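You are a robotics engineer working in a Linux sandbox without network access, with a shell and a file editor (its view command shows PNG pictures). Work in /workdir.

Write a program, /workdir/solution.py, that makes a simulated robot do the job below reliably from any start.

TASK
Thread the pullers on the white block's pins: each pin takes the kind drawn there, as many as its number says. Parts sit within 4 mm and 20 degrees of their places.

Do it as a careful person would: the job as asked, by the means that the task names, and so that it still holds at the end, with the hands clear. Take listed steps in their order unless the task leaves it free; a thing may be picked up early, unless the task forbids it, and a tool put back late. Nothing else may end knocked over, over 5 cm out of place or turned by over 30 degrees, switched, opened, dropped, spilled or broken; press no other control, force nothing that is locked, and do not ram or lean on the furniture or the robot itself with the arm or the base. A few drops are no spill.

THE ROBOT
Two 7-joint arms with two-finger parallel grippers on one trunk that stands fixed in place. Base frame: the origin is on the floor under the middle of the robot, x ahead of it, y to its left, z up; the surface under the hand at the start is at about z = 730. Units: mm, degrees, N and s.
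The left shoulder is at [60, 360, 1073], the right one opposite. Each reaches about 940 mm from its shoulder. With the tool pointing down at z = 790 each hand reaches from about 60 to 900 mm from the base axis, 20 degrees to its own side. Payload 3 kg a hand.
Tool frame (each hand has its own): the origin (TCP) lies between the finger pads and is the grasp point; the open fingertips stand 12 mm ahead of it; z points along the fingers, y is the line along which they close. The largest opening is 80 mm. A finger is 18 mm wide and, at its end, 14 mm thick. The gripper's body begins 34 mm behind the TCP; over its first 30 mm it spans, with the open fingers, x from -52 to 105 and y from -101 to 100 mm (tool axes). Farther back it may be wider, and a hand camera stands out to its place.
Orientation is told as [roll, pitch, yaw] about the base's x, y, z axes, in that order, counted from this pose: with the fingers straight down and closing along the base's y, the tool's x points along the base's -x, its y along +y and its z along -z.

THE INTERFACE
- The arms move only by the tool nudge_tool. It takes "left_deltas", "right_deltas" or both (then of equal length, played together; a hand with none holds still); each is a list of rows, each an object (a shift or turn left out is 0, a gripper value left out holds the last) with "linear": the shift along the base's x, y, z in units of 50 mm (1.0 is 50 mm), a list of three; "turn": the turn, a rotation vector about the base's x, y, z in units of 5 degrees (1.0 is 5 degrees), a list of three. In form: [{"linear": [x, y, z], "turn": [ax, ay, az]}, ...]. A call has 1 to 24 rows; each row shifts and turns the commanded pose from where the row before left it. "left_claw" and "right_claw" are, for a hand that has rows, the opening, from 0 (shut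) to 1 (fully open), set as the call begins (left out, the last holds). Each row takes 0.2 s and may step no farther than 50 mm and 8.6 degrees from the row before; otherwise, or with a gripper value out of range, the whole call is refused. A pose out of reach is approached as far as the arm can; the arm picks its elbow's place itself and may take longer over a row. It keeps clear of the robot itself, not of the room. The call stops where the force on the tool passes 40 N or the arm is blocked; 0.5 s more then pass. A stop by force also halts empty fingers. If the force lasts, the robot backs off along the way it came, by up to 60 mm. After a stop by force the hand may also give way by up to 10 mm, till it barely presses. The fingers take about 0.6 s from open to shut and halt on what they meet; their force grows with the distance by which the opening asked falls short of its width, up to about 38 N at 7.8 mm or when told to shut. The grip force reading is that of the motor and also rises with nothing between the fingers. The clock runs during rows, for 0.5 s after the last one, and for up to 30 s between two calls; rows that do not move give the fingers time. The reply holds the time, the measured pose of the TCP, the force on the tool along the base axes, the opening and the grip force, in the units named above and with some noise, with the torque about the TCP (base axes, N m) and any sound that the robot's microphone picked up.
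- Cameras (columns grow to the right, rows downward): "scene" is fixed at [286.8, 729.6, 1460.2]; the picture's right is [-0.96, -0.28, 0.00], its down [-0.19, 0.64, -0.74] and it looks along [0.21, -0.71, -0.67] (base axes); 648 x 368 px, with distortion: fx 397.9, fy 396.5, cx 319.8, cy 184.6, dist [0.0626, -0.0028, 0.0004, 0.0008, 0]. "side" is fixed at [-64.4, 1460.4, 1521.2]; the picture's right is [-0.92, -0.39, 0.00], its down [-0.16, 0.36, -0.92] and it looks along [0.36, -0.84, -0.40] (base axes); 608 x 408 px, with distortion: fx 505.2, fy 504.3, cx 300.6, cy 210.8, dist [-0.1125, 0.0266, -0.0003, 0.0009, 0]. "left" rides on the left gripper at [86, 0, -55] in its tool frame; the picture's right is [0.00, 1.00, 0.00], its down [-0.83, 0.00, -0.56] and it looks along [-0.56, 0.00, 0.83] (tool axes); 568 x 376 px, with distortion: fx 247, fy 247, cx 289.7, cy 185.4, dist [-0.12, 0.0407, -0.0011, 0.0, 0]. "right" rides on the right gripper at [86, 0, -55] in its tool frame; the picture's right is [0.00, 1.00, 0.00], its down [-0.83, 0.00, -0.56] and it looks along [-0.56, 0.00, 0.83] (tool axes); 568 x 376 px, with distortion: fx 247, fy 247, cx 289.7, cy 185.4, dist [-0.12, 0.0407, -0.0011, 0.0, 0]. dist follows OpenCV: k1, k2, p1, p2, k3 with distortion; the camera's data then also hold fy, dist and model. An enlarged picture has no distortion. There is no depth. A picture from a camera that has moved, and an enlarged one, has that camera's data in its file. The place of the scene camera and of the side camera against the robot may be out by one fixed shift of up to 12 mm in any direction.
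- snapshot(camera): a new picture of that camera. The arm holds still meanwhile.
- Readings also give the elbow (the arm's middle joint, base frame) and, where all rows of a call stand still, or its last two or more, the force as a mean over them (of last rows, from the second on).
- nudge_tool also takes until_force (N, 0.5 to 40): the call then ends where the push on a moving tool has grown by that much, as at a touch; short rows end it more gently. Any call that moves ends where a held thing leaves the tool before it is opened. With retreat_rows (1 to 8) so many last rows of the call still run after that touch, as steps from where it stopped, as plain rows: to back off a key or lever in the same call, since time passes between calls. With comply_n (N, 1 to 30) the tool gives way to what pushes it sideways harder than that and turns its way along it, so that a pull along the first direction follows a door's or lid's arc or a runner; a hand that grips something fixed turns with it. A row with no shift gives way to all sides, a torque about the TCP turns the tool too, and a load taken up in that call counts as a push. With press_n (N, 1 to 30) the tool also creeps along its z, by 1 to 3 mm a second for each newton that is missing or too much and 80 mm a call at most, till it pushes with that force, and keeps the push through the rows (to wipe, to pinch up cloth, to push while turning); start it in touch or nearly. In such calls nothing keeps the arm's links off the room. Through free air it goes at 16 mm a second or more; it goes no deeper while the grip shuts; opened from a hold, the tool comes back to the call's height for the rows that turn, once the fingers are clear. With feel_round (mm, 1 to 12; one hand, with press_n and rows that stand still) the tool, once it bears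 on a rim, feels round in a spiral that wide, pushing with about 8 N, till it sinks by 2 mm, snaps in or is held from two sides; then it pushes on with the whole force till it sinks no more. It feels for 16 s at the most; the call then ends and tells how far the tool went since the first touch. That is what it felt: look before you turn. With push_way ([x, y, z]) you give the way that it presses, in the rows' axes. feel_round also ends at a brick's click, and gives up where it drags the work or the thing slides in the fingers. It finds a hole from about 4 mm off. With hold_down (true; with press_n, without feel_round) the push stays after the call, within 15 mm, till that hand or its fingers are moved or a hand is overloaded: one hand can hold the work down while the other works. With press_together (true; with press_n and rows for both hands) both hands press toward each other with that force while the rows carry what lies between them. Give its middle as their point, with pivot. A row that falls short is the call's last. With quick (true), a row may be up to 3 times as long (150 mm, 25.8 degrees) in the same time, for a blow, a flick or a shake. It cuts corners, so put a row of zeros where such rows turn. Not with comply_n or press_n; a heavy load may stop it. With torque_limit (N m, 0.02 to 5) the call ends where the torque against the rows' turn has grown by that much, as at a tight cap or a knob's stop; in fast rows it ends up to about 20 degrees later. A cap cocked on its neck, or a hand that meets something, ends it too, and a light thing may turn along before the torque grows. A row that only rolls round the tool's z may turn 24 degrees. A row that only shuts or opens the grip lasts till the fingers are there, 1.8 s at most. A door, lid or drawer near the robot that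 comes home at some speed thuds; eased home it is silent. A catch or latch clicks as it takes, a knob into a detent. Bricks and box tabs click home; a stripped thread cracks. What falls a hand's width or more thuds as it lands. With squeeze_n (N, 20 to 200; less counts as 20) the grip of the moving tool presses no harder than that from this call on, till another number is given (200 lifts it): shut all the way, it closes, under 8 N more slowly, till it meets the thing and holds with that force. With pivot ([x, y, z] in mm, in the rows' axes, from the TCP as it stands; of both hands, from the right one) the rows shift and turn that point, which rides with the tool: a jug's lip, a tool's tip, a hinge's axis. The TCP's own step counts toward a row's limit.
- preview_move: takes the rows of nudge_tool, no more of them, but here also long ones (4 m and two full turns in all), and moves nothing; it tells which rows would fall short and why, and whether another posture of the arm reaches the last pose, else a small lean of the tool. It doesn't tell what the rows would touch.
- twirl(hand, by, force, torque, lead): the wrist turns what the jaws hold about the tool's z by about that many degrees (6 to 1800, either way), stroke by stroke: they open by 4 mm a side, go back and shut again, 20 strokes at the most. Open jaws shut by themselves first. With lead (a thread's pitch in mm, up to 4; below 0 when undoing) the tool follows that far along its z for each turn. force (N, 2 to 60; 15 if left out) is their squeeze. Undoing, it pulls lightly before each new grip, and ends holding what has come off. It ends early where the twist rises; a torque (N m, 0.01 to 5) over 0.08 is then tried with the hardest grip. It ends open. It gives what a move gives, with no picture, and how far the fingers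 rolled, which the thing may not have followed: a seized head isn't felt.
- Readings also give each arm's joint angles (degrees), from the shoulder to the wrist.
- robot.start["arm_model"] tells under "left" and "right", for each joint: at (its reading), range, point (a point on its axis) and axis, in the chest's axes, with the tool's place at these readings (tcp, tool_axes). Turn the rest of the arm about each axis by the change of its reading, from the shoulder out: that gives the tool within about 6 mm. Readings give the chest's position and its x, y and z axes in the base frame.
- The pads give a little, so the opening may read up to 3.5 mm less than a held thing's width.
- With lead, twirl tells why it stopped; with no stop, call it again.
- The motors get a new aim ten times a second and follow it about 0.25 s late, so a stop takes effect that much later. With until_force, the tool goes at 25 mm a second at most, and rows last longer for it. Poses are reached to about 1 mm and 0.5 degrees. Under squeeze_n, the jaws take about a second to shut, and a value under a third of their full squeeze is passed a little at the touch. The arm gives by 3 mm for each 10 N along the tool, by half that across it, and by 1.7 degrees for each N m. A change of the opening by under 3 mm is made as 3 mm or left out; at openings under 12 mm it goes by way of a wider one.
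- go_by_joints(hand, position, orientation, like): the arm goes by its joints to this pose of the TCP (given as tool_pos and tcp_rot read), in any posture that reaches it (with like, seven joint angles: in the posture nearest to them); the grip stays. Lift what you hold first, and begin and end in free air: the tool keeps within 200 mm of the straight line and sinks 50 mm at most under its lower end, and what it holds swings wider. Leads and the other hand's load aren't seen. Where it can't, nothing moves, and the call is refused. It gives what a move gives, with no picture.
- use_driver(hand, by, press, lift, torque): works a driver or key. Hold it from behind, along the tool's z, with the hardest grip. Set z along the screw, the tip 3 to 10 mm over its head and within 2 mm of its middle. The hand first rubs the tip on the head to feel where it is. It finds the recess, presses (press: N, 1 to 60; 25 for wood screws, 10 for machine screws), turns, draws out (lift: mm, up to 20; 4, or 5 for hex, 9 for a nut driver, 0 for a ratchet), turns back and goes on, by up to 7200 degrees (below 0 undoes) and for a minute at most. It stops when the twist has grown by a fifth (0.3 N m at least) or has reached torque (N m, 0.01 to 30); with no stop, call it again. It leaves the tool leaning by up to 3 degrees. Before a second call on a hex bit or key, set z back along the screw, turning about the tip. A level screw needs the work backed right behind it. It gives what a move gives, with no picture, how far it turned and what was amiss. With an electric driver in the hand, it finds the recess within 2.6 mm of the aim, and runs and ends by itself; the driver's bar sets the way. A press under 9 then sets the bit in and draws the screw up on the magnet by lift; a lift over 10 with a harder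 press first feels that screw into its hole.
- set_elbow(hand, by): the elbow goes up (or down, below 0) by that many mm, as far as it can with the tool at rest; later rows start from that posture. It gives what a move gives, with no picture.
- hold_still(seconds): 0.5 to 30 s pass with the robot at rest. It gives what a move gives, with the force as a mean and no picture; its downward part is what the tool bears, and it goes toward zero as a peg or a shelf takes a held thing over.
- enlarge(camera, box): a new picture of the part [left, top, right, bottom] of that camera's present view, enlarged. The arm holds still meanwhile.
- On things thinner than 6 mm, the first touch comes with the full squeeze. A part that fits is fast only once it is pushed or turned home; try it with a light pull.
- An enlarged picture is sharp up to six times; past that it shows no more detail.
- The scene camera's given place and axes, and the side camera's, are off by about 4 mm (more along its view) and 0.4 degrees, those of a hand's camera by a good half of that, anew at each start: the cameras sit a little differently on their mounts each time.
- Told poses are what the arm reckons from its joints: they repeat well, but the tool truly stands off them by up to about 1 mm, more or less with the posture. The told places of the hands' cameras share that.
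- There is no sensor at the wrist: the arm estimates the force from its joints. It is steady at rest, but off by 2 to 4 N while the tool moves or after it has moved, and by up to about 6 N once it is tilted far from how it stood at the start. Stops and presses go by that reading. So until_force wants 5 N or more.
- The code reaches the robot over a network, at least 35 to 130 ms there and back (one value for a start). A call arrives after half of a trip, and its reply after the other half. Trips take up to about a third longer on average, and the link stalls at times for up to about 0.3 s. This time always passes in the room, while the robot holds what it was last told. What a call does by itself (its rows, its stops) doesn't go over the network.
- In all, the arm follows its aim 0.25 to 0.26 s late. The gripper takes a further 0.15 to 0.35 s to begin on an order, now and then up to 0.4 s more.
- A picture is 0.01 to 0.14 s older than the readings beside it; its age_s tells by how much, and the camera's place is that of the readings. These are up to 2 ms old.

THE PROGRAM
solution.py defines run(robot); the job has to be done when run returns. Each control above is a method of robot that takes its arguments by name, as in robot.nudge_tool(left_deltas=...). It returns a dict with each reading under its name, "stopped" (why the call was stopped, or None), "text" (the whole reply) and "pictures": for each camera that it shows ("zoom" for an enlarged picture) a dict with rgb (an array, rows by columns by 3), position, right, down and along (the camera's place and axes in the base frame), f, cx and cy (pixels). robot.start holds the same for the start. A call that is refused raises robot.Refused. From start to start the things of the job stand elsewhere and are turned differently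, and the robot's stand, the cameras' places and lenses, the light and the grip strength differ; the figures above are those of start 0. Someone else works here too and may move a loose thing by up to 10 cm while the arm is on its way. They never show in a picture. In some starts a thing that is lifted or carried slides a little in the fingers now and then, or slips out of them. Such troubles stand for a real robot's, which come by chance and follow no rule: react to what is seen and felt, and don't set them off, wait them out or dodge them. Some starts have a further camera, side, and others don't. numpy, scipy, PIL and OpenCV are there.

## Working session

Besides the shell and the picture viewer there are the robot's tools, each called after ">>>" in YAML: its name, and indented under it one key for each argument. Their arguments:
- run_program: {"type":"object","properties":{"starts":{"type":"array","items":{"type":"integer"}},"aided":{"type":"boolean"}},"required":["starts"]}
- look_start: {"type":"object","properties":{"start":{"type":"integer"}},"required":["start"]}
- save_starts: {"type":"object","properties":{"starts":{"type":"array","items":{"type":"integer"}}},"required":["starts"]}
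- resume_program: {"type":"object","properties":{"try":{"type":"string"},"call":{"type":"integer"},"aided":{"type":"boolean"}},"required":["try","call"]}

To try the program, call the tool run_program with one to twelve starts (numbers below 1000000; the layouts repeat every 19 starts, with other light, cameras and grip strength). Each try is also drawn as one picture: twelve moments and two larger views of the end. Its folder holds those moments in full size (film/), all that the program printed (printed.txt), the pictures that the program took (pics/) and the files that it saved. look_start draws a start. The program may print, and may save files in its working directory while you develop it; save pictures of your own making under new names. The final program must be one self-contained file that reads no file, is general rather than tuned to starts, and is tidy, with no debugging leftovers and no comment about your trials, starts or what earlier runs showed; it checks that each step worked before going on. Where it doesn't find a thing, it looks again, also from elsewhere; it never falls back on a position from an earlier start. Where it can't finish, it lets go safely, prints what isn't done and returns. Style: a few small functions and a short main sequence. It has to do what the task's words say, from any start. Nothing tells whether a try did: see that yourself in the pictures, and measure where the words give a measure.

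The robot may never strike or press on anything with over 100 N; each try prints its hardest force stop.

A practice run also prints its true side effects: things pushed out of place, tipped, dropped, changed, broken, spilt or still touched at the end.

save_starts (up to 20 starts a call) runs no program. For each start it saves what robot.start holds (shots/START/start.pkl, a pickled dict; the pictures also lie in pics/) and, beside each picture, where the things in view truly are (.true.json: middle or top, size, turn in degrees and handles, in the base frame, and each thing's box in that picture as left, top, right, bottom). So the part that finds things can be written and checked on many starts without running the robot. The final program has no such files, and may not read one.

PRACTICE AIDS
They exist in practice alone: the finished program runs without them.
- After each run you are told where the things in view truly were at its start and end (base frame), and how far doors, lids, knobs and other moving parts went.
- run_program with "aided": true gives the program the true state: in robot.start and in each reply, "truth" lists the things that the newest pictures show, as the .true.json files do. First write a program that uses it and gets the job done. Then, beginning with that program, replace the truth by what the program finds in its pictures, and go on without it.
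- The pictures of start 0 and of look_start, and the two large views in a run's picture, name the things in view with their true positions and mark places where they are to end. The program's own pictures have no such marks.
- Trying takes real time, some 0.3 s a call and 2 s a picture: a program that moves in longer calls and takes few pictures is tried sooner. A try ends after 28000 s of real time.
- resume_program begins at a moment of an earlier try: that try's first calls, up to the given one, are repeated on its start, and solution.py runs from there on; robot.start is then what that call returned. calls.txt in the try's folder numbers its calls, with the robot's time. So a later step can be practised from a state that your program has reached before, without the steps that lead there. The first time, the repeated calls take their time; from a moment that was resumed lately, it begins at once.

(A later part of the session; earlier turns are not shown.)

```bash
cd /workdir && diff src/main.py /tmp/main_020.py && echo same && sed -n 1,480p src/main.py
```

```text
same
"""Thread the bag pullers on the pins of the white block.

Things are found by matching their known edges to the hand cameras' pictures. A height map
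of the table tells how the hand can take each puller. Poses are (x, y, z, yaw, pitch, roll)
in mm and degrees. A puller's origin is under its eye, with x toward its tail; a hand's is
its TCP, with z up the fingers and x away from its camera.
"""
from dataclasses import dataclass

import cv2
import numpy as np
from scipy import ndimage
from scipy.optimize import least_squares
from scipy.spatial.transform import Rotation

TABLE_TOP, BOARD_TOP, TRAY_FLOOR, TRAY_RIM, BLOCK_TOP, PIN_TOP = 730.0, 739.0, 743.0, 761.0, 784.0, 810.0
BLOCK_HALF, BOARD_HALF, TRAY_HALF = (94, 144.5), (167.2, 424.5), (162.5, 117.5)
TRAY_WALL, TRAY_PLACES = 4, (-300, 300)
CARD_HALF, CARD_HEIGHT, CARD_SLOPE = 215, 270, 1.73
PIN_PITCH, FREE_SIDEWAYS, TABLE_IN_FRONT = (58, 92), 520, 42
THICKNESS, FINGERTIP, EYE_TO_GRIP, WRIST = 5.0, 12.0, -3.0, 207.0
FLANKS = {
    "ribbed": [(5.4, 4.4), (9, 7.5), (33, 7.5), (35, 5.5)],
    "teardrop": [(5.3, 4.5), (18, 10), (24, 11), (28.8, 9), (32, 5), (33, 0)],
    "long": [(5.4, 4.4), (16, 6.7), (27, 6.8), (38, 4.9), (46, 2.4), (48, 1)],
}
SLOT = [(19, -1.8), (35, -1.8), (36.3, 0), (35, 1.8), (19, 1.8), (17.7, 0), (19, -1.8)]
GLYPHS = {
    1: "02880 07980 00880 00880 00880 00880 00880",
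    2: "28982 79397 66197 00683 05930 49622 79997",
    3: "38983 79397 00496 00794 55098 78397 38982",
    4: "00792 04992 18692 58092 99999 22393 00192",
    5: "79996 79220 79882 56398 33098 79397 38982",
}
RNG = np.random.default_rng(0)


class Blocked(Exception):
    """A move that should have been free was stopped."""


# Geometry

def grid(*axes):
    return np.stack(np.meshgrid(*axes, indexing="ij"), -1).reshape(-1, len(axes)).astype(float)


def span(half, step):
    return np.arange(-(half // step), half // step + 1) * step


def batches(items, most):
    return [items[first:first + most] for first in range(0, len(items), most)]


def wrapped(angle):
    return (angle + 180) % 360 - 180


def turns(poses):
    return Rotation.from_euler("ZYX", np.asarray(poses)[..., 3:], degrees=True).as_matrix()


def placed(points, pose):
    return np.asarray(points) @ turns(pose).T + pose[:3]


def compose(first, second):
    turn = Rotation.from_matrix(turns(first) @ turns(second))
    return np.r_[placed(second[:3], first), turn.as_euler("ZYX", degrees=True)]


def inverse(pose):
    turn = turns(pose).T
    return np.r_[-turn @ pose[:3], Rotation.from_matrix(turn).as_euler("ZYX", degrees=True)]


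def shifted(pose, x=0, y=0, z=0):
    return pose + [x, y, z, 0, 0, 0]


def at_height(pose, z):
    return shifted(pose, z=z - pose[2])


def path_through(poses):
    return np.concatenate([np.linspace(one, other, 40) for one, other in zip(poses, poses[1:])])


def hovering(poses):
    """The poses from which these are approached."""
    over = shifted(poses, z=40)
    over[..., 2] = over[..., 2].clip(min=BLOCK_TOP + FINGERTIP + 8)
    return over


def distance_apart(one, other):
    """The level distance between points or poses."""
    return np.linalg.norm(one[..., :2] - other[..., :2], axis=-1)


def lean(poses):
    return np.hypot(poses[..., 4], poses[..., 5])


def arc(radius, start=0, end=360):
    angles = np.radians(np.linspace(start, end, 25))
    return radius * np.c_[np.cos(angles), np.sin(angles)]


def rectangle(half, y=0, inset=0):
    return np.array([(1, 1), (1, -1), (-1, -1), (-1, 1), (1, 1)]) * (np.array(half) - inset) + (0, y)


def level(line, z):
    return np.c_[line, np.full(len(line), z)]


def wire(line, step, foot=False):
    """Rows of point, tangent and a flag for foot edges, which show only on the camera's side."""
    line = np.asarray(line, float)
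    run_length = np.r_[0, np.cumsum(np.linalg.norm(np.diff(line, axis=0), axis=1))]
    count = round(run_length[-1] / step)
    marks = (np.arange(count) + 0.5) * run_length[-1] / count
    behind, points, ahead = (np.transpose([np.interp(marks + d, run_length, c) for c in line.T]) for d in (-.1, 0, .1))
    tangents = (ahead - behind) / np.linalg.norm(ahead - behind, axis=1, keepdims=True)
    return np.c_[points, tangents, np.full(count, foot)].astype(np.float32)


def widened(edges, by):
    moved = edges.copy()
    moved[:, :2] += by * np.c_[-edges[:, 4], edges[:, 3]]
    return moved


def puller_wire(kind):
    outline, top = OUTLINES[kind], THICKNESS - 0.45
    parts = [widened(wire(level(outline, top), 1.5), -0.15), wire(level(arc(3.65), top), 0.8),
             wire(level(outline, 0.6), 3, True), wire(level(arc(3.5), 0.6), 2, True)]
    return np.concatenate(parts + [wire(level(SLOT, top), 2.5)] * (kind == "long"))


def face_wire(kind):
    """The edges that show between the fingers: the middle of the outline, and the ribs or the ring."""
    reliefs = {"ribbed": [rectangle((1, 5.2)) + (x, 0) for x in np.arange(13, 32, 4.5)],
               "teardrop": [arc(radius) + (23, 0) for radius in (4.3, 6.3)], "long": []}
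    middle = PULLERS[kind][abs(PULLERS[kind][:, 1]) < 5.8]
    return np.concatenate([middle] + [wire(level(line, THICKNESS - 0.45), 1.5) for line in reliefs[kind]])


def pinches(kind):
    """Ways to pinch a puller: the pads' middle (x, y), their heading, the width, the contact's offset."""
    points, rows = wire(level(OUTLINES[kind], 0), 0.5)[:, :3], []
    for heading in range(0, 180, 6):
        frame = turns([0, 0, 0, heading, 0, 0])
        along, across, _ = (points @ frame).T
        for middle in np.arange(np.ceil(along.min()), along.max()):
            pad, beyond = abs(along - middle) < 7, abs(along - middle) < 10
            high, low = across[pad].max(), across[pad].min()
            one, other = along[pad & (across > high - 0.15)], along[pad & (across < low + 0.15)]
            skew = max(one.min() - other.max(), other.min() - one.max()) / (high - low)
            if np.ptp(across[beyond]) < high - low + 0.3 and skew < 0.15:
                place = frame @ (middle, (high + low) / 2, 0)
                rows.append((*place[:2], heading, high - low, (one.mean() + other.mean()) / 2 - middle))
    return np.array(rows)


def hand_underside():
    """Points under and beside the shut hand, and for each the way it moves along y as the fingers open."""
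    fingers = [(-9, 9, -3, 14.5, -FINGERTIP)] + [(-12, 12, 12, 13 + h * 2 / 3, h) for h in (5, 10, 15, 20)]
    body = [(-25, 25, 0, 102, 33), (25, 52, 0, 17, 40), (-110, -25, 0, 17, 44), (-60, 60, 55, 60, 105),
            (-60, -55, 0, 60, 105), (55, 60, 0, 60, 105)]
    for h in range(5, 40, 5):
        body += [(52, 52, 0, 17, 40 + h), (-110, -110, 0, 17, 44 + h)]
    for h in (43, 53, 63):
        body += [(-25, 25, 102, 102, h), (-28, -28, 0, 102, h), (28, 28, 0, 102, h)]
    rows = []
    for patches, opens in ((fingers, 1), (body, 0)):
        for x0, x1, y0, y1, z in patches:
            sides = (np.unique(np.linspace(a, b, int((b - a) / 6) + 2)) for a, b in ((x0, x1), (y0, y1)))
            rows.append(grid(*sides, [z], [opens]))
    return np.concatenate(rows + [row * (1, -1, 1, -1) for row in rows])


OUTLINES = {kind: np.r_[arc(7, -40, -320), flank, np.multiply(flank[::-1], (1, -1))] for kind, flank in FLANKS.items()}
PULLERS = {kind: puller_wire(kind) for kind in FLANKS}
FACES = {kind: face_wire(kind) for kind in FLANKS}
DRAWINGS = {kind: np.concatenate([widened(wire(level(line, 0), 1.5), by) for by in (-0.45, 0.45)])
            for kind, line in OUTLINES.items()}
PINCHES = {kind: pinches(kind) for kind in FLANKS}
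UNDERSIDE = hand_underside()
BLOCK = wire(level(rectangle(BLOCK_HALF), BLOCK_TOP), 8)
BOARD = np.concatenate(
    [wire(level(rectangle(BOARD_HALF), BOARD_TOP), 20)]
    + [wire(level(rectangle(TRAY_HALF, y, inset), TRAY_RIM), 25) for y in TRAY_PLACES for inset in (0, TRAY_WALL)])
CARD = wire([(150 / CARD_SLOPE, CARD_HALF, TABLE_TOP + 150), (0, CARD_HALF, TABLE_TOP),
             (0, -CARD_HALF, TABLE_TOP), (150 / CARD_SLOPE, -CARD_HALF, TABLE_TOP + 150)], 8)


# Vision

def camera_frame(picture, error):
    axes = np.array([picture["right"], picture["down"], picture["along"]])
    return picture["position"] + error[:3] @ axes, Rotation.from_rotvec(error[3:], degrees=True).as_matrix() @ axes


def pixels(picture, error, points):
    place, axes = camera_frame(picture, error)
    seen = (points - place) @ axes.T
    x, y = np.clip(seen[..., :2] / np.maximum(seen[..., 2:], 1), -3, 3).T
    k1, k2, p1, p2, k3 = picture.get("dist", np.zeros(5))
    r = x * x + y * y
    bend = 1 + r * (k1 + r * (k2 + r * k3)) + 2 * p1 * y + 2 * p2 * x
    return np.stack([picture["f"] * (x * bend + p2 * r) + picture["cx"],
                     picture.get("fy", picture["f"]) * (y * bend + p1 * r) + picture["cy"]]).T


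def disc(radius):
    return cv2.getStructuringElement(cv2.MORPH_ELLIPSE, (int(2 * radius) | 1,) * 2)


def depth_in(mask):
    return cv2.distanceTransform(np.uint8(mask), cv2.DIST_L2, 5)


class View:
    """A picture redrawn on the level plane through `centre`, with the direction of its edges."""

    def __init__(self, picture, error, centre, half, scale=None):
        self.args = (picture, np.array(error), np.array(centre), half, scale)  #D
        half = np.broadcast_to(half, 2)
        self.picture, self.place = picture, camera_frame(picture, error)[0]
        self.scale = float(scale or 1.1 * picture["f"] / np.linalg.norm(centre - self.place))
        self.corner = centre - np.r_[half, 0]
        cells = np.dstack(np.meshgrid(*(np.arange(int(2 * h * self.scale)) for h in half)))
        source = pixels(picture, error, self.world(cells)).astype(np.float32)
        self.rgb = cv2.remap(picture["rgb"], source, None, cv2.INTER_CUBIC, borderMode=cv2.BORDER_REPLICATE)
        self.valid = ((source > 1) & (source < np.array(picture["rgb"].shape[1::-1]) - 2)).all(2)
        smooth = cv2.GaussianBlur(np.log(self.rgb.astype(np.float32) + 20), (0, 0), 0.7)
        gx, gy = (cv2.Scharr(smooth, -1, *way) / 32 * self.valid[..., None] for way in ((1, 0), (0, 1)))
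        xx, yy, xy = (gx * gx).mean(2), (gy * gy).mean(2), (gx * gy).mean(2)
        self.strength = np.sqrt(xx + yy)
        self.grain = float(np.median(self.strength[self.valid])) if self.valid.any() else 0.0
        norm = cv2.dilate(xx + yy, np.ones((3, 3))) + (3 * self.grain) ** 2 + 0.012 ** 2
        self.fields = {0: np.dstack([xx - yy, 2 * xy]) / norm[..., None]}

    def world(self, cells, z=None):
        """Where cells of the view lie, on its own plane or at height z."""
        points = self.corner + np.insert(np.asarray(cells) / self.scale, 2, 0, axis=-1)
        if z is None:
            return points
        return self.place + (points - self.place) * (z - self.place[2]) / (self.corner[2] - self.place[2])

    def cells(self, points):
        ray = points - self.place
        on_plane = self.place[:2] + ray[..., :2] * (self.corner[2] - self.place[2]) / ray[..., 2:]
        return (on_plane - self.corner[:2]) * self.scale

    def field(self, blur):
        if blur not in self.fields:
            field = cv2.GaussianBlur(self.fields[0], (0, 0), blur) * float(np.hypot(1, blur))
            self.fields[blur] = field / np.maximum(1, np.linalg.norm(field, axis=2, keepdims=True))
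        return self.fields[blur]

    def match(self, edges, poses, slack):
        """How well (up to 1) the edges lie on the picture's at each pose, give or take `slack` mm."""
        poses = np.reshape(poses, (-1, 6))
        turn = turns(poses).astype(np.float32)
        rays = turn @ edges[:, :3].T + (poses[:, :3] - self.place).astype(np.float32)[..., None]
        tangents = turn @ edges[:, 3:6].T
        x, y = rays[:, 0] / rays[:, 2], rays[:, 1] / rays[:, 2]
        dx, dy = tangents[:, 0] - x * tangents[:, 2], tangents[:, 1] - y * tangents[:, 2]
        x0, y0, depth = ((self.place - self.corner) * self.scale).tolist()
        blur = 0 if slack * self.scale < 0.7 else 2 ** round(np.log2(slack * self.scale))
        field = cv2.remap(self.field(blur), x0 - depth * x, y0 - depth * y, cv2.INTER_LINEAR)
        agree = (field[..., 0] * (dy * dy - dx * dx) - field[..., 1] * 2 * dx * dy) / (dx * dx + dy * dy + 1e-9)
        outward = turn[..., :2] @ np.c_[-edges[:, 4], edges[:, 3]].T
        shown = (edges[:, 6] == 0) | ((outward * rays).sum(1) < 0)
        return (agree * shown).sum(1) / shown.sum(1)


def match(views, edges, poses, slack=0.3):
    return np.mean([view.match(edges, poses, slack) for view in views], 0)


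def refine(views, edges, pose, spread, rounds=14, count=160):
    """The best pose near `pose`, and its score, by a random search that narrows from `spread`."""
    pose, free = np.array(pose, float), np.array(spread) > 0
    covariance = np.diag(np.square(spread, dtype=float)[free])
    size = abs(edges[:, :2]).max() / 100
    levers = np.array([1, 1, 0.3, size, size / 4, size / 10])[free]
    weights = np.log((count // 6 + 0.5) / np.arange(1, count // 6 + 1))
    weights /= weights.sum()
    for _ in range(rounds):
        steps = RNG.standard_normal((count, free.sum())) @ np.linalg.cholesky(covariance).T
        poses = np.tile(pose, (count, 1))
        poses[:, free] += steps
        slack = 0.3 * np.sqrt(np.diag(covariance) @ levers ** 2)
        best = steps[np.argsort(np.maximum(0, lean(poses) - 50) - match(views, edges, poses, slack))[:len(weights)]]
        pose[free] += weights @ best
        covariance = 0.25 * covariance + 0.75 * (best.T * weights) @ best
    return pose, match(views, edges, pose)[0]


def search(views, edges, about, reach, step):
    """The best level pose within `reach` (x, y, yaw) of `about`, and its score."""
    offsets = grid(*map(span, reach, step))
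    poses = np.tile(np.array(about, float), (len(offsets), 1))
    poses[:, [0, 1, 3]] += offsets
    scores = np.concatenate([match(views, edges, part, step[0] / 2) for part in batches(poses, 4000)])
    fits = []
    for _ in range(6):
        best = scores.argmax()
        fits.append(refine(views, edges, poses[best], np.array([*step[:2], 0, step[2], 0, 0]) / 2, 9, 90))
        scores[(abs(offsets - offsets[best]) <= 1.5 * np.array(step)).all(1)] = -1
    return max(fits, key=lambda fit: fit[1])


def blue_marks(view):
    """The digits printed in blue on a lighter ground, each as the points of its ink."""
    image = cv2.GaussianBlur(view.rgb, (0, 0), 0.5).astype(np.float32) + 5
    window = np.ones((int(16 * view.scale) | 1,) * 2)
    ink = image / cv2.morphologyEx(image, cv2.MORPH_CLOSE, window)
    blueness = np.log(ink[..., 2] / ink[..., :2].mean(2))
    blueness *= ink[..., 0] < 0.6
    labels, _ = ndimage.label(blueness > np.maximum(0.05, 0.3 * cv2.dilate(blueness, window)))
    inside, marks = ndimage.binary_erosion(view.valid, iterations=2), []
    for label, box in enumerate(ndimage.find_objects(labels), 1):
        mask = labels[box] == label
        if (60 < mask.sum() / view.scale ** 2 < 400 and 18 < max(mask.shape) / view.scale < 33
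                and blueness[box][mask].mean() > 0.16 and inside[box].all()):
            marks.append(view.world(np.argwhere(mask)[:, ::-1] + (box[1].start, box[0].start)))
    return marks


def read_digit(ink, pose):
    along, up, _ = (ink @ turns(pose)).T
    along, up = (values - (values.min() + values.max()) / 2 for values in (along, up))
    cells = np.histogram2d(-up, along, (7, 5), [(-12.6, 12.6), (-7, 7)])[0].ravel()
    return max(GLYPHS, key=lambda digit: np.corrcoef(cells, [int(c) for c in GLYPHS[digit] if c != " "])[0, 1])


def eye_cells(view):
    """Cells of the view where a puller's eye may be."""
    offsets = grid(*[span(int(9 * view.scale), 1)] * 2) / view.scale
    radii, side = np.hypot(*offsets.T) + 1e-6, round(np.sqrt(len(offsets)))
    rings = [np.exp(-2 * (radii - radius) ** 2) for radius in (3.6, 6.9)]
    ring = sum(r / r.sum() for r in rings) / 2 / radii ** 2
    y, x = offsets.T
    field = view.field(2 ** round(np.log2(max(1, view.scale / 2))))
    score = sum(cv2.filter2D(field[..., channel], -1, (ring * weight).reshape(side, side))
                for channel, weight in enumerate((x * x - y * y, 2 * x * y)))
    return np.argwhere((score == ndimage.maximum_filter(score, int(6 * view.scale))) & (score > 0.22))[:, ::-1]


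def quality(view, kind, pose):
    """The poorest match among a puller's eye and its two flanks."""
    top = PULLERS[kind][PULLERS[kind][:, 6] == 0]
    eye = np.hypot(top[:, 0], top[:, 1]) < 7.2
    return min(view.match(top[part], pose, 0.4)[0] for part in (eye, ~eye & (top[:, 1] > 0), ~eye & (top[:, 1] < 0)))


def identify(view, eyes):
    """The puller that fits best with its eye's top at one of these places; steep ones are tried last."""
    fits = []
    for rolls in ((0, -18, 18), (-45, -33), (33, 45)):
        poses = np.array([(*eye, *turn) for eye in eyes for turn in grid(range(0, 360, 6), (0, -20, 20), rolls)])
        poses[:, :3] -= (THICKNESS - 1) * turns(poses)[:, :, 2] + (0, 0, 1)
        for kind, edges in PULLERS.items():
            start = poses[view.match(edges, poses, 0.8).argmax()]
            pose, score = refine([view], edges, start, (0.7, 0.7, 0, 3, 8, 9), 9, 90)
            fits.append((score, Puller(kind, pose, quality(view, kind, pose))))
        best = max(fits, key=lambda fit: fit[0] + fit[1].quality)[1]
        if best.quality > 0.55:
            break
    return best


# The table and what is on it

@dataclass(eq=False)
class Puller:
    kind: str
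    pose: np.ndarray
    quality: float = 0.0
    tries: int = 0
    misses: int = 0

    def outline(self, z=THICKNESS):
        return placed(level(OUTLINES[self.kind], z), self.pose)

    def middle(self):
        return placed(((FLANKS[self.kind][-1][0] - 7) / 2, 0, THICKNESS / 2), self.pose)


@dataclass(eq=False)
class Pin:
    kind: str
    wanted: int
    pose: np.ndarray
    digit: np.ndarray
    count: int = 0
    in_doubt: bool = False

    def seat(self, below):
        return shifted(self.pose, z=below * THICKNESS)


class Table:
    """What has been found so far, and maps of it with one cell to the mm."""
    CORNER, SHAPE = np.array([100, -900]), (1800, 1200)

    def __init__(self):
        self.block = self.board = self.card = None
        self.pins, self.pullers = [], []
        self.clutter = np.zeros(self.SHAPE, np.uint8)
        self.heights = np.full(self.SHAPE, TABLE_TOP, np.float32)

    @property
    def middle(self):
        return 0.0 if self.block is None else self.block[1]

    def lookup(self, chart, points):
        x, y = np.moveaxis(np.rint(points[..., :2] - self.CORNER).astype(int), -1, 0)
        return chart[y.clip(0, self.SHAPE[0] - 1), x.clip(0, self.SHAPE[1] - 1)]

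    def paint(self, chart, points, value):
        corners = np.rint((points[:, :2] - self.CORNER) * 16).astype(np.int32)
        cv2.fillPoly(chart, [corners], float(value), shift=4)

    def redraw(self):
        """Draw the heights of all that stays in its place."""
        slabs = []
        if self.board is not None:
            slabs.append((self.board, rectangle(BOARD_HALF), BOARD_TOP))
            for y in TRAY_PLACES:
                slabs += [(self.board, rectangle(TRAY_HALF, y, 0.5), TRAY_RIM),
                          (self.board, rectangle(TRAY_HALF, y, TRAY_WALL + 0.5), TRAY_FLOOR)]
        slabs.append((self.block, rectangle(BLOCK_HALF), BLOCK_TOP))
        for pin in self.pins:
            slabs += [(pin.pose, OUTLINES[pin.kind], pin.seat(pin.count)[2]), (pin.pose, arc(3), PIN_TOP)]
        for depth in range(0, 200, 2):
            slabs.append((self.card, rectangle((150 - depth / 2, CARD_HALF + 8)) + (144 + depth / 2, 0),
                          TABLE_TOP + min(CARD_HEIGHT, 4 + depth * CARD_SLOPE)))
        self.heights[:] = TABLE_TOP
        for pose, line, z in slabs:
            self.paint(self.heights, placed(level(line, 0), pose), z)

    def follow(self, block):
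        """Move the board and all that is on it along with the block."""
        motion = compose(block, inverse(self.block))
        self.block, self.board = block, compose(motion, self.board)
        for pin in self.pins:
            pin.pose, pin.digit = compose(motion, pin.pose), placed(pin.digit, motion)
        for puller in self.pullers:
            if puller.pose[2] > TABLE_TOP + THICKNESS:
                puller.pose = compose(motion, puller.pose)
        shift = placed(np.r_[self.CORNER, 0], motion)[:2] - self.CORNER
        self.clutter = cv2.warpAffine(self.clutter, np.c_[turns(motion)[:2, :2], shift], self.SHAPE[::-1])
        self.redraw()

    def obstacles(self, but=None):
        """The heights with the loose things on top."""
        chart = self.heights + np.float32(10) * self.clutter
        for puller in self.pullers:
            if puller is not but:
                layer = np.zeros_like(chart)
                self.paint(layer, puller.outline(), puller.outline()[:, 2].max())
                np.maximum(chart, layer, out=chart)
        return chart

    def lowest(self, chart, poses, openings):
        """The TCP's height at which the hand comes down on the chart, for each pose."""
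        points = np.tile(UNDERSIDE[:, :3], (len(poses), 1, 1))
        points[..., 1] += np.multiply.outer(openings, UNDERSIDE[:, 3]) / 2
        points = points @ turns(poses).transpose(0, 2, 1)
        return (self.lookup(chart, points + poses[:, None, :3]) - points[..., 2]).max(1)

    def in_sight(self, cameras, target):
        line = target + np.linspace(0.03, 1, 100)[:, None] * (cameras[..., None, :] - target)
```

```bash
cd /workdir && sed -n 480,930p src/main.py
```

```text
        line = target + np.linspace(0.03, 1, 100)[:, None] * (cameras[..., None, :] - target)
        return (self.lookup(self.heights, line) < line[..., 2] + 3).all(-1)

    def open_pins(self, kind):
        return [pin for pin in self.pins if pin.kind == kind and pin.count < pin.wanted and not pin.in_doubt]

    def on_block(self, point, margin=0):
        return (abs(placed(point[:3], inverse(self.block))[:2]) < np.add(BLOCK_HALF, margin)).all()

    def may_bear(self, point):
        """Tell whether a loose thing can lie there: not beyond the table's edge, nor up on the card."""
        on_table = placed(point, inverse(self.board))[0] > -BOARD_HALF[0] - TABLE_IN_FRONT - 5
        return on_table and (point[2] < BLOCK_TOP or self.on_block(point, 10))

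    def is_seat(self, view, cell, yaw):
        """Tell whether an eye seen in a cell, with its tail so turned, belongs on a pin."""
        return any(distance_apart(view.world(cell, pin.seat(below)[2]), pin.pose) < 5
                   and abs(wrapped(yaw - pin.pose[3])) < 13
                   for pin in self.pins if pin.count <= pin.wanted for below in range(pin.count + 1))

    def doubt(self, point):
        """Distrust the count of the pin nearest to a mishap over the block."""
        if self.on_block(point):
            nearest = min(self.pins, key=lambda pin: distance_apart(placed((12, 0, 0), pin.pose), point))
            nearest.in_doubt = True

    def note_pullers(self, view):
        """Enter the loose pullers that a view shows, and return them."""
        seen = []
        for cell in eye_cells(view):
            floor = next(z for z in (BLOCK_TOP, TRAY_FLOOR, BOARD_TOP, TABLE_TOP)
                         if z <= self.lookup(self.heights, view.world(cell, z + THICKNESS)))
            eyes = [view.world(cell, floor + THICKNESS * layer) for layer in range(1, 5 if floor == BLOCK_TOP else 2)]
            puller = self.may_bear(eyes[0]) and identify(view, eyes)
            if puller and not self.is_seat(view, cell, puller.pose[3]):
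                seen.append(puller)
        noted = []
        for new in sorted(seen, key=lambda puller: -puller.quality):
            near = [old for old in self.pullers if distance_apart(old.middle(), new.middle()) < 15]
            if new.quality < 0.33 or any(old in noted for old in near):
                continue
            if not near:
                self.pullers.append(new)
            elif new.quality > near[0].quality - 0.2:
                near[0].kind, near[0].pose, near[0].quality = new.kind, new.pose, new.quality
            noted.append((near or [new])[0])
        return noted

    def find_again(self, puller, view):
        """Enter what a view shows; tell whether this puller is among it, in its place or another."""
        before = list(self.pullers)
        noted = self.note_pullers(view)
        twins = [new for new in noted if new.kind == puller.kind and new not in before]
        if twins and puller not in noted:
            puller.pose, puller.quality = twins[0].pose, twins[0].quality
            self.pullers.remove(twins[0])
        self.note_clutter(view)
        return puller in noted or bool(twins)

    def note_clutter(self, view):
        """Map whatever else lies about: patches of sharp edges that no known thing explains."""
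        known = np.zeros(view.valid.shape, np.uint8)
        solids = [np.r_[puller.outline(0), puller.outline()] for puller in self.pullers]
        block = np.concatenate([level(rectangle(BLOCK_HALF), z) for z in (BOARD_TOP, PIN_TOP)])
        solids.append(placed(block, self.block))
        for y in TRAY_PLACES:
            rims = [level(rectangle(TRAY_HALF, y, inset), z) for inset in (0, TRAY_WALL) for z in (BOARD_TOP, TRAY_RIM)]
            solids += [placed(np.concatenate([rim[i:i + 2] for rim in rims]), self.board) for i in range(4)]
        for solid in solids:
            cv2.fillConvexPoly(known, cv2.convexHull(np.rint(view.cells(solid)).astype(np.int32)), 1)
        known = cv2.dilate(known, disc(3 * view.scale))
        sharp = np.uint8(view.strength > max(0.1 / view.scale, 4 * view.grain)) & ~known
        joined = cv2.morphologyEx(sharp, cv2.MORPH_CLOSE, disc(1.5 * view.scale))
        mask = np.uint8(ndimage.binary_fill_holes(joined)) & ~known
        mask = cv2.dilate(cv2.erode(mask, disc(4.5 * view.scale)), disc(3.5 * view.scale))
        cells = np.argwhere(ndimage.binary_erosion(view.valid, iterations=int(12 * view.scale)))
        x, y = np.rint(view.world(cells[:, ::-1])[:, :2] - self.CORNER).astype(int).T
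        self.clutter[y.clip(0, self.SHAPE[0] - 1), x.clip(0, self.SHAPE[1] - 1)] = mask[tuple(cells.T)]


# The arms

class Hand:
    """One arm with its gripper and its camera."""

    def __init__(self, robot, name, table):
        self.robot, self.name, self.table, self.reply = robot, name, table, robot.start
        self.side = 1 if name == "left" else -1
        model = robot.start["arm_model"][name]
        self.shoulder = robot.start["chest position"] + np.dot(model["point"][0], robot.start["chest axes"])
        self.posture = list(self.read("joint angles"))
        self.lens = robot.start["pictures"][name]
        self.error = np.zeros(6)
        place, axes = camera_frame(self.lens, self.error)
        self.camera, self.camera_axes = placed(place, inverse(self.pose)), axes @ turns(self.pose)
        self.other, self.parked = None, False

    def read(self, key):
        return self.reply[f"{self.name}_{key}"]

    @property
    def pose(self):
        return self.unwound(np.r_[self.read("tool_pos"), self.read("tcp_rot")[::-1]])

    def twist(self, poses):
        """The last joint's angle from the middle of its range."""
        way = poses[..., :2] - self.shoulder[:2]
        return wrapped(self.side * (poses[..., 3] - np.degrees(np.arctan2(way[..., 1], way[..., 0]))) + 45)

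    def turn_to(self, poses):
        return abs(self.twist(poses) - self.twist(self.pose))

    def unwound(self, pose):
        way = pose[:2] - self.shoulder[:2]
        yaw = np.degrees(np.arctan2(way[1], way[0])) + self.side * (self.twist(pose) - 45)
        return np.r_[pose[:3], yaw, pose[4:]]

    def strain(self, poses):
        """By how far poses pass the arm's easy reach or the free room round the block; below 0 if they don't."""
        up = turns(poses)[..., 2]
        wrist = poses[..., :3] + WRIST * up
        rise = ((wrist - self.shoulder) * up).sum(-1)
        stretch = np.hypot(rise, np.linalg.norm(wrist - self.shoulder - rise[..., None] * up, axis=-1) - 88)
        aside = np.maximum(abs(poses[..., 1] - self.table.middle), abs(wrist[..., 1] - self.table.middle))
        return np.max([255 - stretch, stretch - 702, abs(self.twist(poses)) - 150, aside - FREE_SIDEWAYS], 0)

    def reaches(self, poses):
        return self.strain(poses) < 0

    def raise_elbow(self):
        """Bring the elbow back over the arm once it has swung out to a side."""
        wrist, elbow = placed((0, 0, WRIST), self.pose) - self.shoulder, self.read("elbow") - self.shoulder
        if abs(np.cross(wrist, elbow)[2]) > 30 * np.hypot(*wrist[:2]):
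            before = self.read("elbow")  #D
            self.reply = self.robot.set_elbow(hand=self.name, by=100)
            dbg("    elbow", self.name, np.array(before), np.array(self.read("elbow")), self.pose)  #D

    def nudge(self, rows, opening=None, in_air=False, **options):
        """Play rows, in free air a few at a time with an eye on the elbow; tell whether they all ran."""
        if opening is not None:
            options[f"{self.name}_claw"] = min(1.0, float(opening) / 80)
        for part in np.array_split(rows, (len(rows) - 1) // (12 if in_air else 24) + 1):
            self.reply = self.robot.nudge_tool(**{f"{self.name}_deltas": list(part)}, **options)
            if self.reply["stopped"]:
                return False
            if in_air:
                self.raise_elbow()
        return True

    def move(self, *goals, step=45, **options):
        """Go straight from goal to goal; tell whether nothing stopped the hand."""
        rows, here = [], self.pose
        for goal in map(self.unwound, goals):
            count = int(max(np.linalg.norm((goal - here)[:3]) / step, np.linalg.norm((goal - here)[3:]) / 7.5)) + 1
            path = Rotation.from_matrix(turns(np.linspace(here, goal, count + 1)))
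            rows += [{"linear": ((goal - here)[:3] / count / 50).tolist(), "turn": (turn / 5).tolist()}
                     for turn in (path[1:] * path[:-1].inv()).as_rotvec(degrees=True)] + [{}]
            here = goal
        return self.nudge(rows[:-1], **options)

    def is_at(self, goal, within):
        gap = wrapped(self.pose - goal)
        return np.linalg.norm(gap[:2]) < within and abs(gap[2:]).max() < within + 1

    def settle(self, goal):
        for _ in range(3):
            if not self.is_at(goal, 0.5):
                self.move(goal)
        if not self.is_at(goal, 2):
            raise Blocked(f"the {self.name} hand does not get to its place")

    def touch(self, z):
        """Go down gently to height z; tell whether something was met before."""
        goal = at_height(self.pose, z)
        if self.pose[2] > z + 14 and not self.move(shifted(goal, z=10), step=5, until_force=8):
            return True
        return not self.move(goal, step=1.2, until_force=6)

    def grip(self, opening):
        """Set the fingers; a stop by force halts them, and they are then told again."""
        if not self.nudge([{}] * 6, opening):
            self.nudge([{}] * 6, opening)

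    def holds(self):
        return self.read("finger_gap") > 3 and self.read("finger_force") > 8

    def route(self, goal, opening):
        """Poses that lead to a goal over the top of everything, with the tool upright for any long turn."""
        start, chart = self.pose, cv2.dilate(self.table.heights, np.ones((41, 41)))
        upright = np.linspace(start, goal, 9)[[1, 7]] * (1, 1, 1, 1, 0, 0)
        inward = (self.shoulder - upright.mean(0)[:3])[:2]
        detours = [list(shifted(upright, *pull * inward / np.linalg.norm(inward))) for pull in (0, 40, -60, 90, 160)]
        detours.insert(len(detours) * int(abs(goal[3] - start[3]) > 40 and lean(start) + lean(goal) > 5), [])
        routes = []
        for detour in detours:
            way = path_through([start, *detour, goal])
            clear = 22 + max(self.table.lowest(chart, way, np.full(len(way), wide)).max()
                             for wide in (self.read("finger_gap"), opening or 0))
            route = [at_height(pose, max(pose[2], clear)) for pose in (start, *detour, goal)]
            routes.append(route + [goal] * int(goal[2] < clear))
        return min(routes, key=lambda route: max(5, self.strain(path_through(route)).max().round()))

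    def travel(self, goal, opening=None):
        """Go to a pose through free air."""
        first, *route = self.route(self.unwound(goal), opening)
        if self.strain(np.array(route)).max() > 14:
            raise Blocked(f"a place is out of the {self.name} hand's reach")
        self.parked = False
        if not self.is_at(first, 0.5) and not self.move(first):
            raise Blocked(self.reply["stopped"])
        if not self.move(*route, opening=opening, in_air=True) or not self.is_at(goal, 6):
            raise Blocked(self.reply["stopped"] or f"the {self.name} hand does not get to its place")

    def park(self):
        """Go to rest at the robot's side, and untwist the upper arm there."""
        if not self.parked:
            aside = 0 if self.table.block is None else np.clip(self.side * self.table.middle + 90, 0, 170)
            rest = np.r_[self.shoulder + (400, aside * self.side, -20), 0, 0, 0]
            self.travel(rest)
            if abs(self.read("joint angles")[2]) > 30:
                self.reply = self.robot.go_by_joints(hand=self.name, position=rest[:3].tolist(),
                                                     orientation=[0, 0, 0], like=self.posture)
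            self.parked = True

    def take_over(self):
        self.other.park()
        if abs(self.read("joint angles")[2]) > 50:
            self.park()

    def snapshot(self):
        return self.robot.snapshot(camera=self.name)["pictures"][self.name]

    def view(self, centre, half, past_fingers=False):
        """An enlarged view of the square round a point, from where the hand is."""
        pose = self.pose
        right, down, along = self.camera_axes @ turns(pose).T
        lens = dict(self.lens, position=placed(self.camera, pose), right=right, down=down, along=along)
        frame = np.array(lens["rgb"].shape[1::-1], float)
        limit = frame if past_fingers else frame * (1, 0.66)
        corners = pixels(lens, self.error, centre + level(arc(1) * half, 0)).clip(0, limit)
        size = frame * np.clip((np.ptp(corners, axis=0) / frame).max(), 1 / 6, limit[1] / frame[1])
        corner = np.clip((corners.min(0) + corners.max(0) - size) / 2, 0, limit - size)
        box = np.r_[corner, corner + size].round().astype(int).tolist()
        return View(self.robot.enlarge(camera=self.name, box=box)["pictures"]["zoom"], self.error, centre, half)

    def aim(self, target, half, distance, yaws=range(0, 360, 20), least_slant=0.0):
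        """Bring the camera as nearly over a point as the arm allows; tell whether it could."""
        slants = np.r_[[(0, 0)], np.concatenate([arc(slant)[:-1:2] for slant in (0.2, 0.4, 0.7, 1.1)])]
        options = grid(range(len(slants)), yaws, (-10, 0, 10, 20, 30))
        ways = level(slants[options[:, 0].astype(int)], 1)
        cameras = target + distance * ways / np.linalg.norm(ways, axis=1, keepdims=True)
        poses = np.c_[cameras, options[:, 1:], np.zeros(len(options))]
        turn = turns(poses)
        poses[:, :3] -= turn @ self.camera
        ahead, aside, up = np.einsum("nij,ni->jn", turn, target - cameras)
        angle, slant = np.degrees(np.arctan2(ahead, -up)), np.hypot(*ways[:, :2].T)
        cut_off = np.maximum(0, abs(angle - 23) + np.degrees(np.arctan(half / distance)) - 26)
        cost = 100 * slant + 3 * cut_off + 30 * abs(aside) / distance + 0.1 * self.turn_to(poses)
        usable = np.flatnonzero(self.reaches(poses) & (slant >= least_slant) & (abs(angle - 23) < 22))
        usable = usable[np.argsort(cost[usable])[:200]]
        if len(usable):
            chart = cv2.dilate(self.table.heights, np.ones((21, 21)))
            usable = usable[self.table.lowest(chart, poses[usable], np.full(len(usable), 80)) + 15 < poses[usable, 2]]
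        if not len(usable):
            return False
        best = usable[np.argmin(cost[usable] + 100 * ~self.table.in_sight(cameras[usable], target))]
        try:
            self.travel(poses[best], None if self.holds() else 80)
        except Blocked as trouble:
            print(f"A look was given up: {trouble}")
            dbg("   BLOCKED AIM", trouble, self.pose, poses[best])  #D
            return False
        return True


# Finding the job

def nearer(hands, point):
    return min(hands, key=lambda hand: np.linalg.norm(hand.shoulder - point))


def find_block(table, hands):
    """Find the block and the card behind it from high up; tell whether they were seen."""
    taken = []
    for x, y in ((520, 130), (520, -130), (620, 250), (620, -250), (440, 60), (440, -60)):
        hand = nearer(hands, (x, y, TABLE_TOP))
        hand.take_over()
        hand.travel(np.array([x, y, 1080, 0, 8, 0.0]), 80)
        taken.append((hand.snapshot(), hand))
        views = [View(picture, by.error, np.array([650, 0, BLOCK_TOP]), (400, 560), 0.9) for picture, by in taken]
        marks = [mark.mean(0) for view in views for mark in blue_marks(view)]
        if len(taken) % 2 == 0 and len(marks) > 5:
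            about = (*np.median(marks, 0)[:2], 0, 0, 0, 0)
            table.block, score = max((search([view], BLOCK, about, (100, 130, 45), (5, 5, 2.5)) for view in views[-2:]),
                                     key=lambda fit: fit[1])
            behind = compose(table.block, np.array([225, 0, 0, 0, 0, 0]))
            table.card = search(views, CARD, behind, (55, 250, 24), (5, 12, 2))[0]
            keep("block", views, None, table.block, score=score, card=table.card)  #D
            if score > 0.3:
                table.redraw()
                return True
    return False


def calibrate(hand, table):
    """Work out how the camera truly sits from the block's grid of digits; tell whether all views agree."""
    hand.take_over()
    centre, sightings = placed((0, 0, BLOCK_TOP), table.block), []
    for yaw, distance, slant in ((70, 170, 0.3), (0, 300, 0), (-60, 170, 0.3), (-110, 280, 0), (-170, 170, 0.3)):
        target = centre + (-20, 50 * hand.side, 0) + np.r_[RNG.uniform(-10, 10, 2), 0]
        if hand.aim(target, 40, distance, hand.side * yaw + span(20, 10), slant):
            view = View(hand.snapshot(), hand.error, centre, 190, 2)
            sightings.append((view.picture, np.reshape([mark.mean(0) for mark in blue_marks(view)], (-1, 3))))
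    sightings = [(picture, spots) for picture, spots in sightings if len(spots) > 2]
    if len(sightings) < 3:
        return False
    steps = [placed(spots, inverse(table.block))[:, :2] / PIN_PITCH for _, spots in sightings]
    phase = np.angle(np.exp(2j * np.pi * np.concatenate(steps)).sum(0)) / (2 * np.pi)

    def misfit(guess):
        gaps = [guess[:6] / (12, 12, 12, 1.2, 1.2, 1.2)]
        for (picture, spots), step, arm_error in zip(sightings, steps, guess[9:].reshape(-1, 6)):
            nodes = level((np.rint(step - phase) + phase) * PIN_PITCH, BLOCK_TOP)
            nodes = placed(nodes, np.r_[guess[6:8], 0, guess[8], 0, 0])
            gap = pixels(picture, guess[:6] + arm_error, nodes) - pixels(picture, hand.error, spots)
            gap *= np.linalg.norm(nodes - picture["position"], axis=1, keepdims=True) / picture["f"]
            gaps += [gap.ravel(), arm_error / (2, 2, 2, 0.3, 0.3, 0.3)]
        return np.concatenate(gaps)

    guess = np.r_[hand.error, table.block[[0, 1, 3]], np.zeros(6 * len(sightings))]
    for loss in ("soft_l1", "cauchy"):
        guess = least_squares(misfit, guess, loss=loss, f_scale=0.4).x
    agree = np.percentile(abs(misfit(guess)), 85) < 0.8 and abs(guess[9:]).max() < 4
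    dbg("calibrated", hand.name, len(sightings), guess[:3], guess[3:6] * 10, np.percentile(abs(misfit(guess)), 85), abs(guess[9:]).max(), guess[6:9])  #D
    hand.error = guess[:6] if agree else hand.error
    return agree


def read_pins(hand, table):
    """Read each pin's kind, place and number off the block; tell whether all were plain to see."""
    centre = placed((0, 0, BLOCK_TOP), table.block)
    hand.take_over()
    for distance, yaws in ((300, (0, 180)), (340, range(0, 360, 20)), (260, range(0, 360, 20))):
        if not hand.aim(centre, 110, distance, yaws):
            continue
        view = hand.view(centre, np.array([125, 185]))
        table.block = search([view], BLOCK, table.block, (30, 40, 4), (2, 2, 1))[0]
        pins = []
        for ink in blue_marks(view):
            digit = ink.mean(0)
            poses = np.array([compose(np.r_[digit, yaw, 0, 0], np.array([away, 0, 0, 0, 0, 0]))
                              for yaw in range(0, 360, 5) for away in range(17, 27, 2)])
            fits = [(kind, *refine([view], edges, poses[view.match(edges, poses, 1).argmax()], (1.5, 1.5, 0, 3, 0, 0)))
                    for kind, edges in DRAWINGS.items()]
            kind, pose, score = max(fits, key=lambda fit: fit[2])
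            if score > 0.3:
                pins.append(Pin(kind, read_digit(ink, pose), pose, digit))
                dbg("pin", kind, pins[-1].wanted, pose[:4], pose[:2] - table.block[:2], *[fit[2] for fit in fits])  #D
        keep("pins", [view], None, table.block)  #D
        table.pins = max(table.pins, pins, key=len)
        places = np.array([placed(pin.pose[:3], inverse(table.block))[:2] for pin in table.pins]).reshape(-1, 2)
        lines = [1 + (np.diff(np.sort(values)) > 20).sum() for values in places.T]
        if len(places) > 4 and len(places) == np.prod(lines) and abs(places.mean(0)).max() < 25:
            table.redraw()
            return True
    return False


def follow_block(hand):
    """Look whether the block still stands where it stood, and if not, follow it."""
    table = hand.table
    centre = placed((0, 0, BLOCK_TOP), table.block)
    hand.take_over()
    if hand.aim(centre, 110, 340, (0, 180)):
        view = View(hand.snapshot(), hand.error, centre, (230, 290), 0.9)
        block = search([view], BLOCK, table.block, (110, 110, 25), (5, 5, 2.5))[0]
        view = hand.view(placed((0, 0, BLOCK_TOP), block), np.array([125, 185]))
        block = refine([view], BLOCK, block, (2, 2, 0, 1, 0, 0))[0]
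        digits = np.array([pin.digit for pin in table.pins])
        moved = placed(digits, compose(block, inverse(table.block)))
        agreeing = sum(np.linalg.norm(moved - ink.mean(0), axis=1).min() < 4 for ink in blue_marks(view))
        keep("follow", [view], None, block, agreeing=agreeing, by=(block - table.block)[[0, 1, 3]])  #D
        if agreeing > len(digits) / 2 and abs(moved - digits).max() > 3:
            dbg("   MOVED")  #D
            table.follow(block)


def survey(table, hands, offset=(0, 0)):
    """Look the table over from above, patch by patch."""
    views, coarse, half = [], [], np.array([130, 195])
    rows = np.arange(table.block[0] - 170 + offset[0], 940, 170)
    for column, y in enumerate(table.block[1] + offset[1] + np.array([-400, -135, 135, 400])):
        hand = nearer(hands, (0, y - table.block[1] - offset[1], 0))
        hand.take_over()
        for x in rows[::1 - 2 * (column % 2)]:
            target = np.array([x, y, TRAY_FLOOR + 2])
            if table.lookup(table.heights, target - (70, 0, 0)) < PIN_TOP + 1 and hand.aim(target, 120, 365, (0, 180)):
                views.append(hand.view(target, half))
                coarse.append(View(views[-1].picture, hand.error, target, half, 0.7))
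    if table.board is None:
        rough = search(coarse, BOARD, table.block, (60, 60, 3), (4, 4, 1))[0]
        table.board = refine(views, BOARD, rough, (1, 1, 0, 0.1, 0, 0))[0]
        dbg("board", table.board, table.board - table.block)  #D
        table.redraw()
    for view in views:
        table.note_pullers(view)
    for view in views:
        table.note_clutter(view)
    keep("survey", views, found=len(table.pullers))  #D
    for puller in table.pullers:  #D
        dbg("   found", puller.kind, puller.middle(), puller.pose[3:], puller.quality)  #D


# Planning

@dataclass
class Grasp:
    hand: Hand
    pose: np.ndarray
    width: float
    opening: float
    pin: Pin
    cost: float


def pin_for(hand, kind, yaw_in_hand):
    """The open pin farthest on this hand's side that it reaches with a puller so turned in it."""
    pins = sorted(hand.table.open_pins(kind), key=lambda pin: -hand.side * pin.pose[1])
    for pin in pins:
        pose = compose(pin.pose, np.array([EYE_TO_GRIP, 0, FINGERTIP, -yaw_in_hand, 0, 0]))
        if hand.reaches(np.array([pose, shifted(pose, z=60)])).all():
            return pin
    return None


def plan_grasp(hand, puller, chart):
    """The best way for a hand to take a puller; one with a pin holds it so that it can be threaded."""
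    table, ways = hand.table, PINCHES[puller.kind]
    pins = [pin_for(hand, puller.kind, yaw) for yaw in (0, 180)]
    way, flip, pitch, tight = grid(range(len(ways)), (0, 1), span(24, 8), (0, 1)).astype(int).T
    x, y, heading, width, offset = ways[way].T
    across = np.c_[-np.sin(np.radians(heading)), np.cos(np.radians(heading)), 0 * x] @ turns(puller.pose).T
    middle = placed(level(np.c_[x, y], THICKNESS / 2), puller.pose)
    yaw = np.degrees(np.arctan2(-across[:, 0], across[:, 1])) + 180 * flip
    poses = np.c_[middle, yaw, pitch, 0 * x]
    corner = np.sign(pitch) * np.maximum(0, abs(pitch) - 8) * 0.35
    poses[:, :3] -= np.einsum("nij,nj->ni", turns(poses), np.c_[corner, 0 * x, 0 * x + THICKNESS / 2 - FINGERTIP])
    poses[:, 2] -= abs(across[:, 2]) * width / 2
    direct = ((heading == 0) & (abs(x - EYE_TO_GRIP) < 0.5) & (pitch == 0) & (lean(puller.pose) == 0)
              & np.array([pin is not None for pin in pins])[flip])
    strain = np.maximum(hand.strain(poses), hand.strain(hovering(poses)))
```

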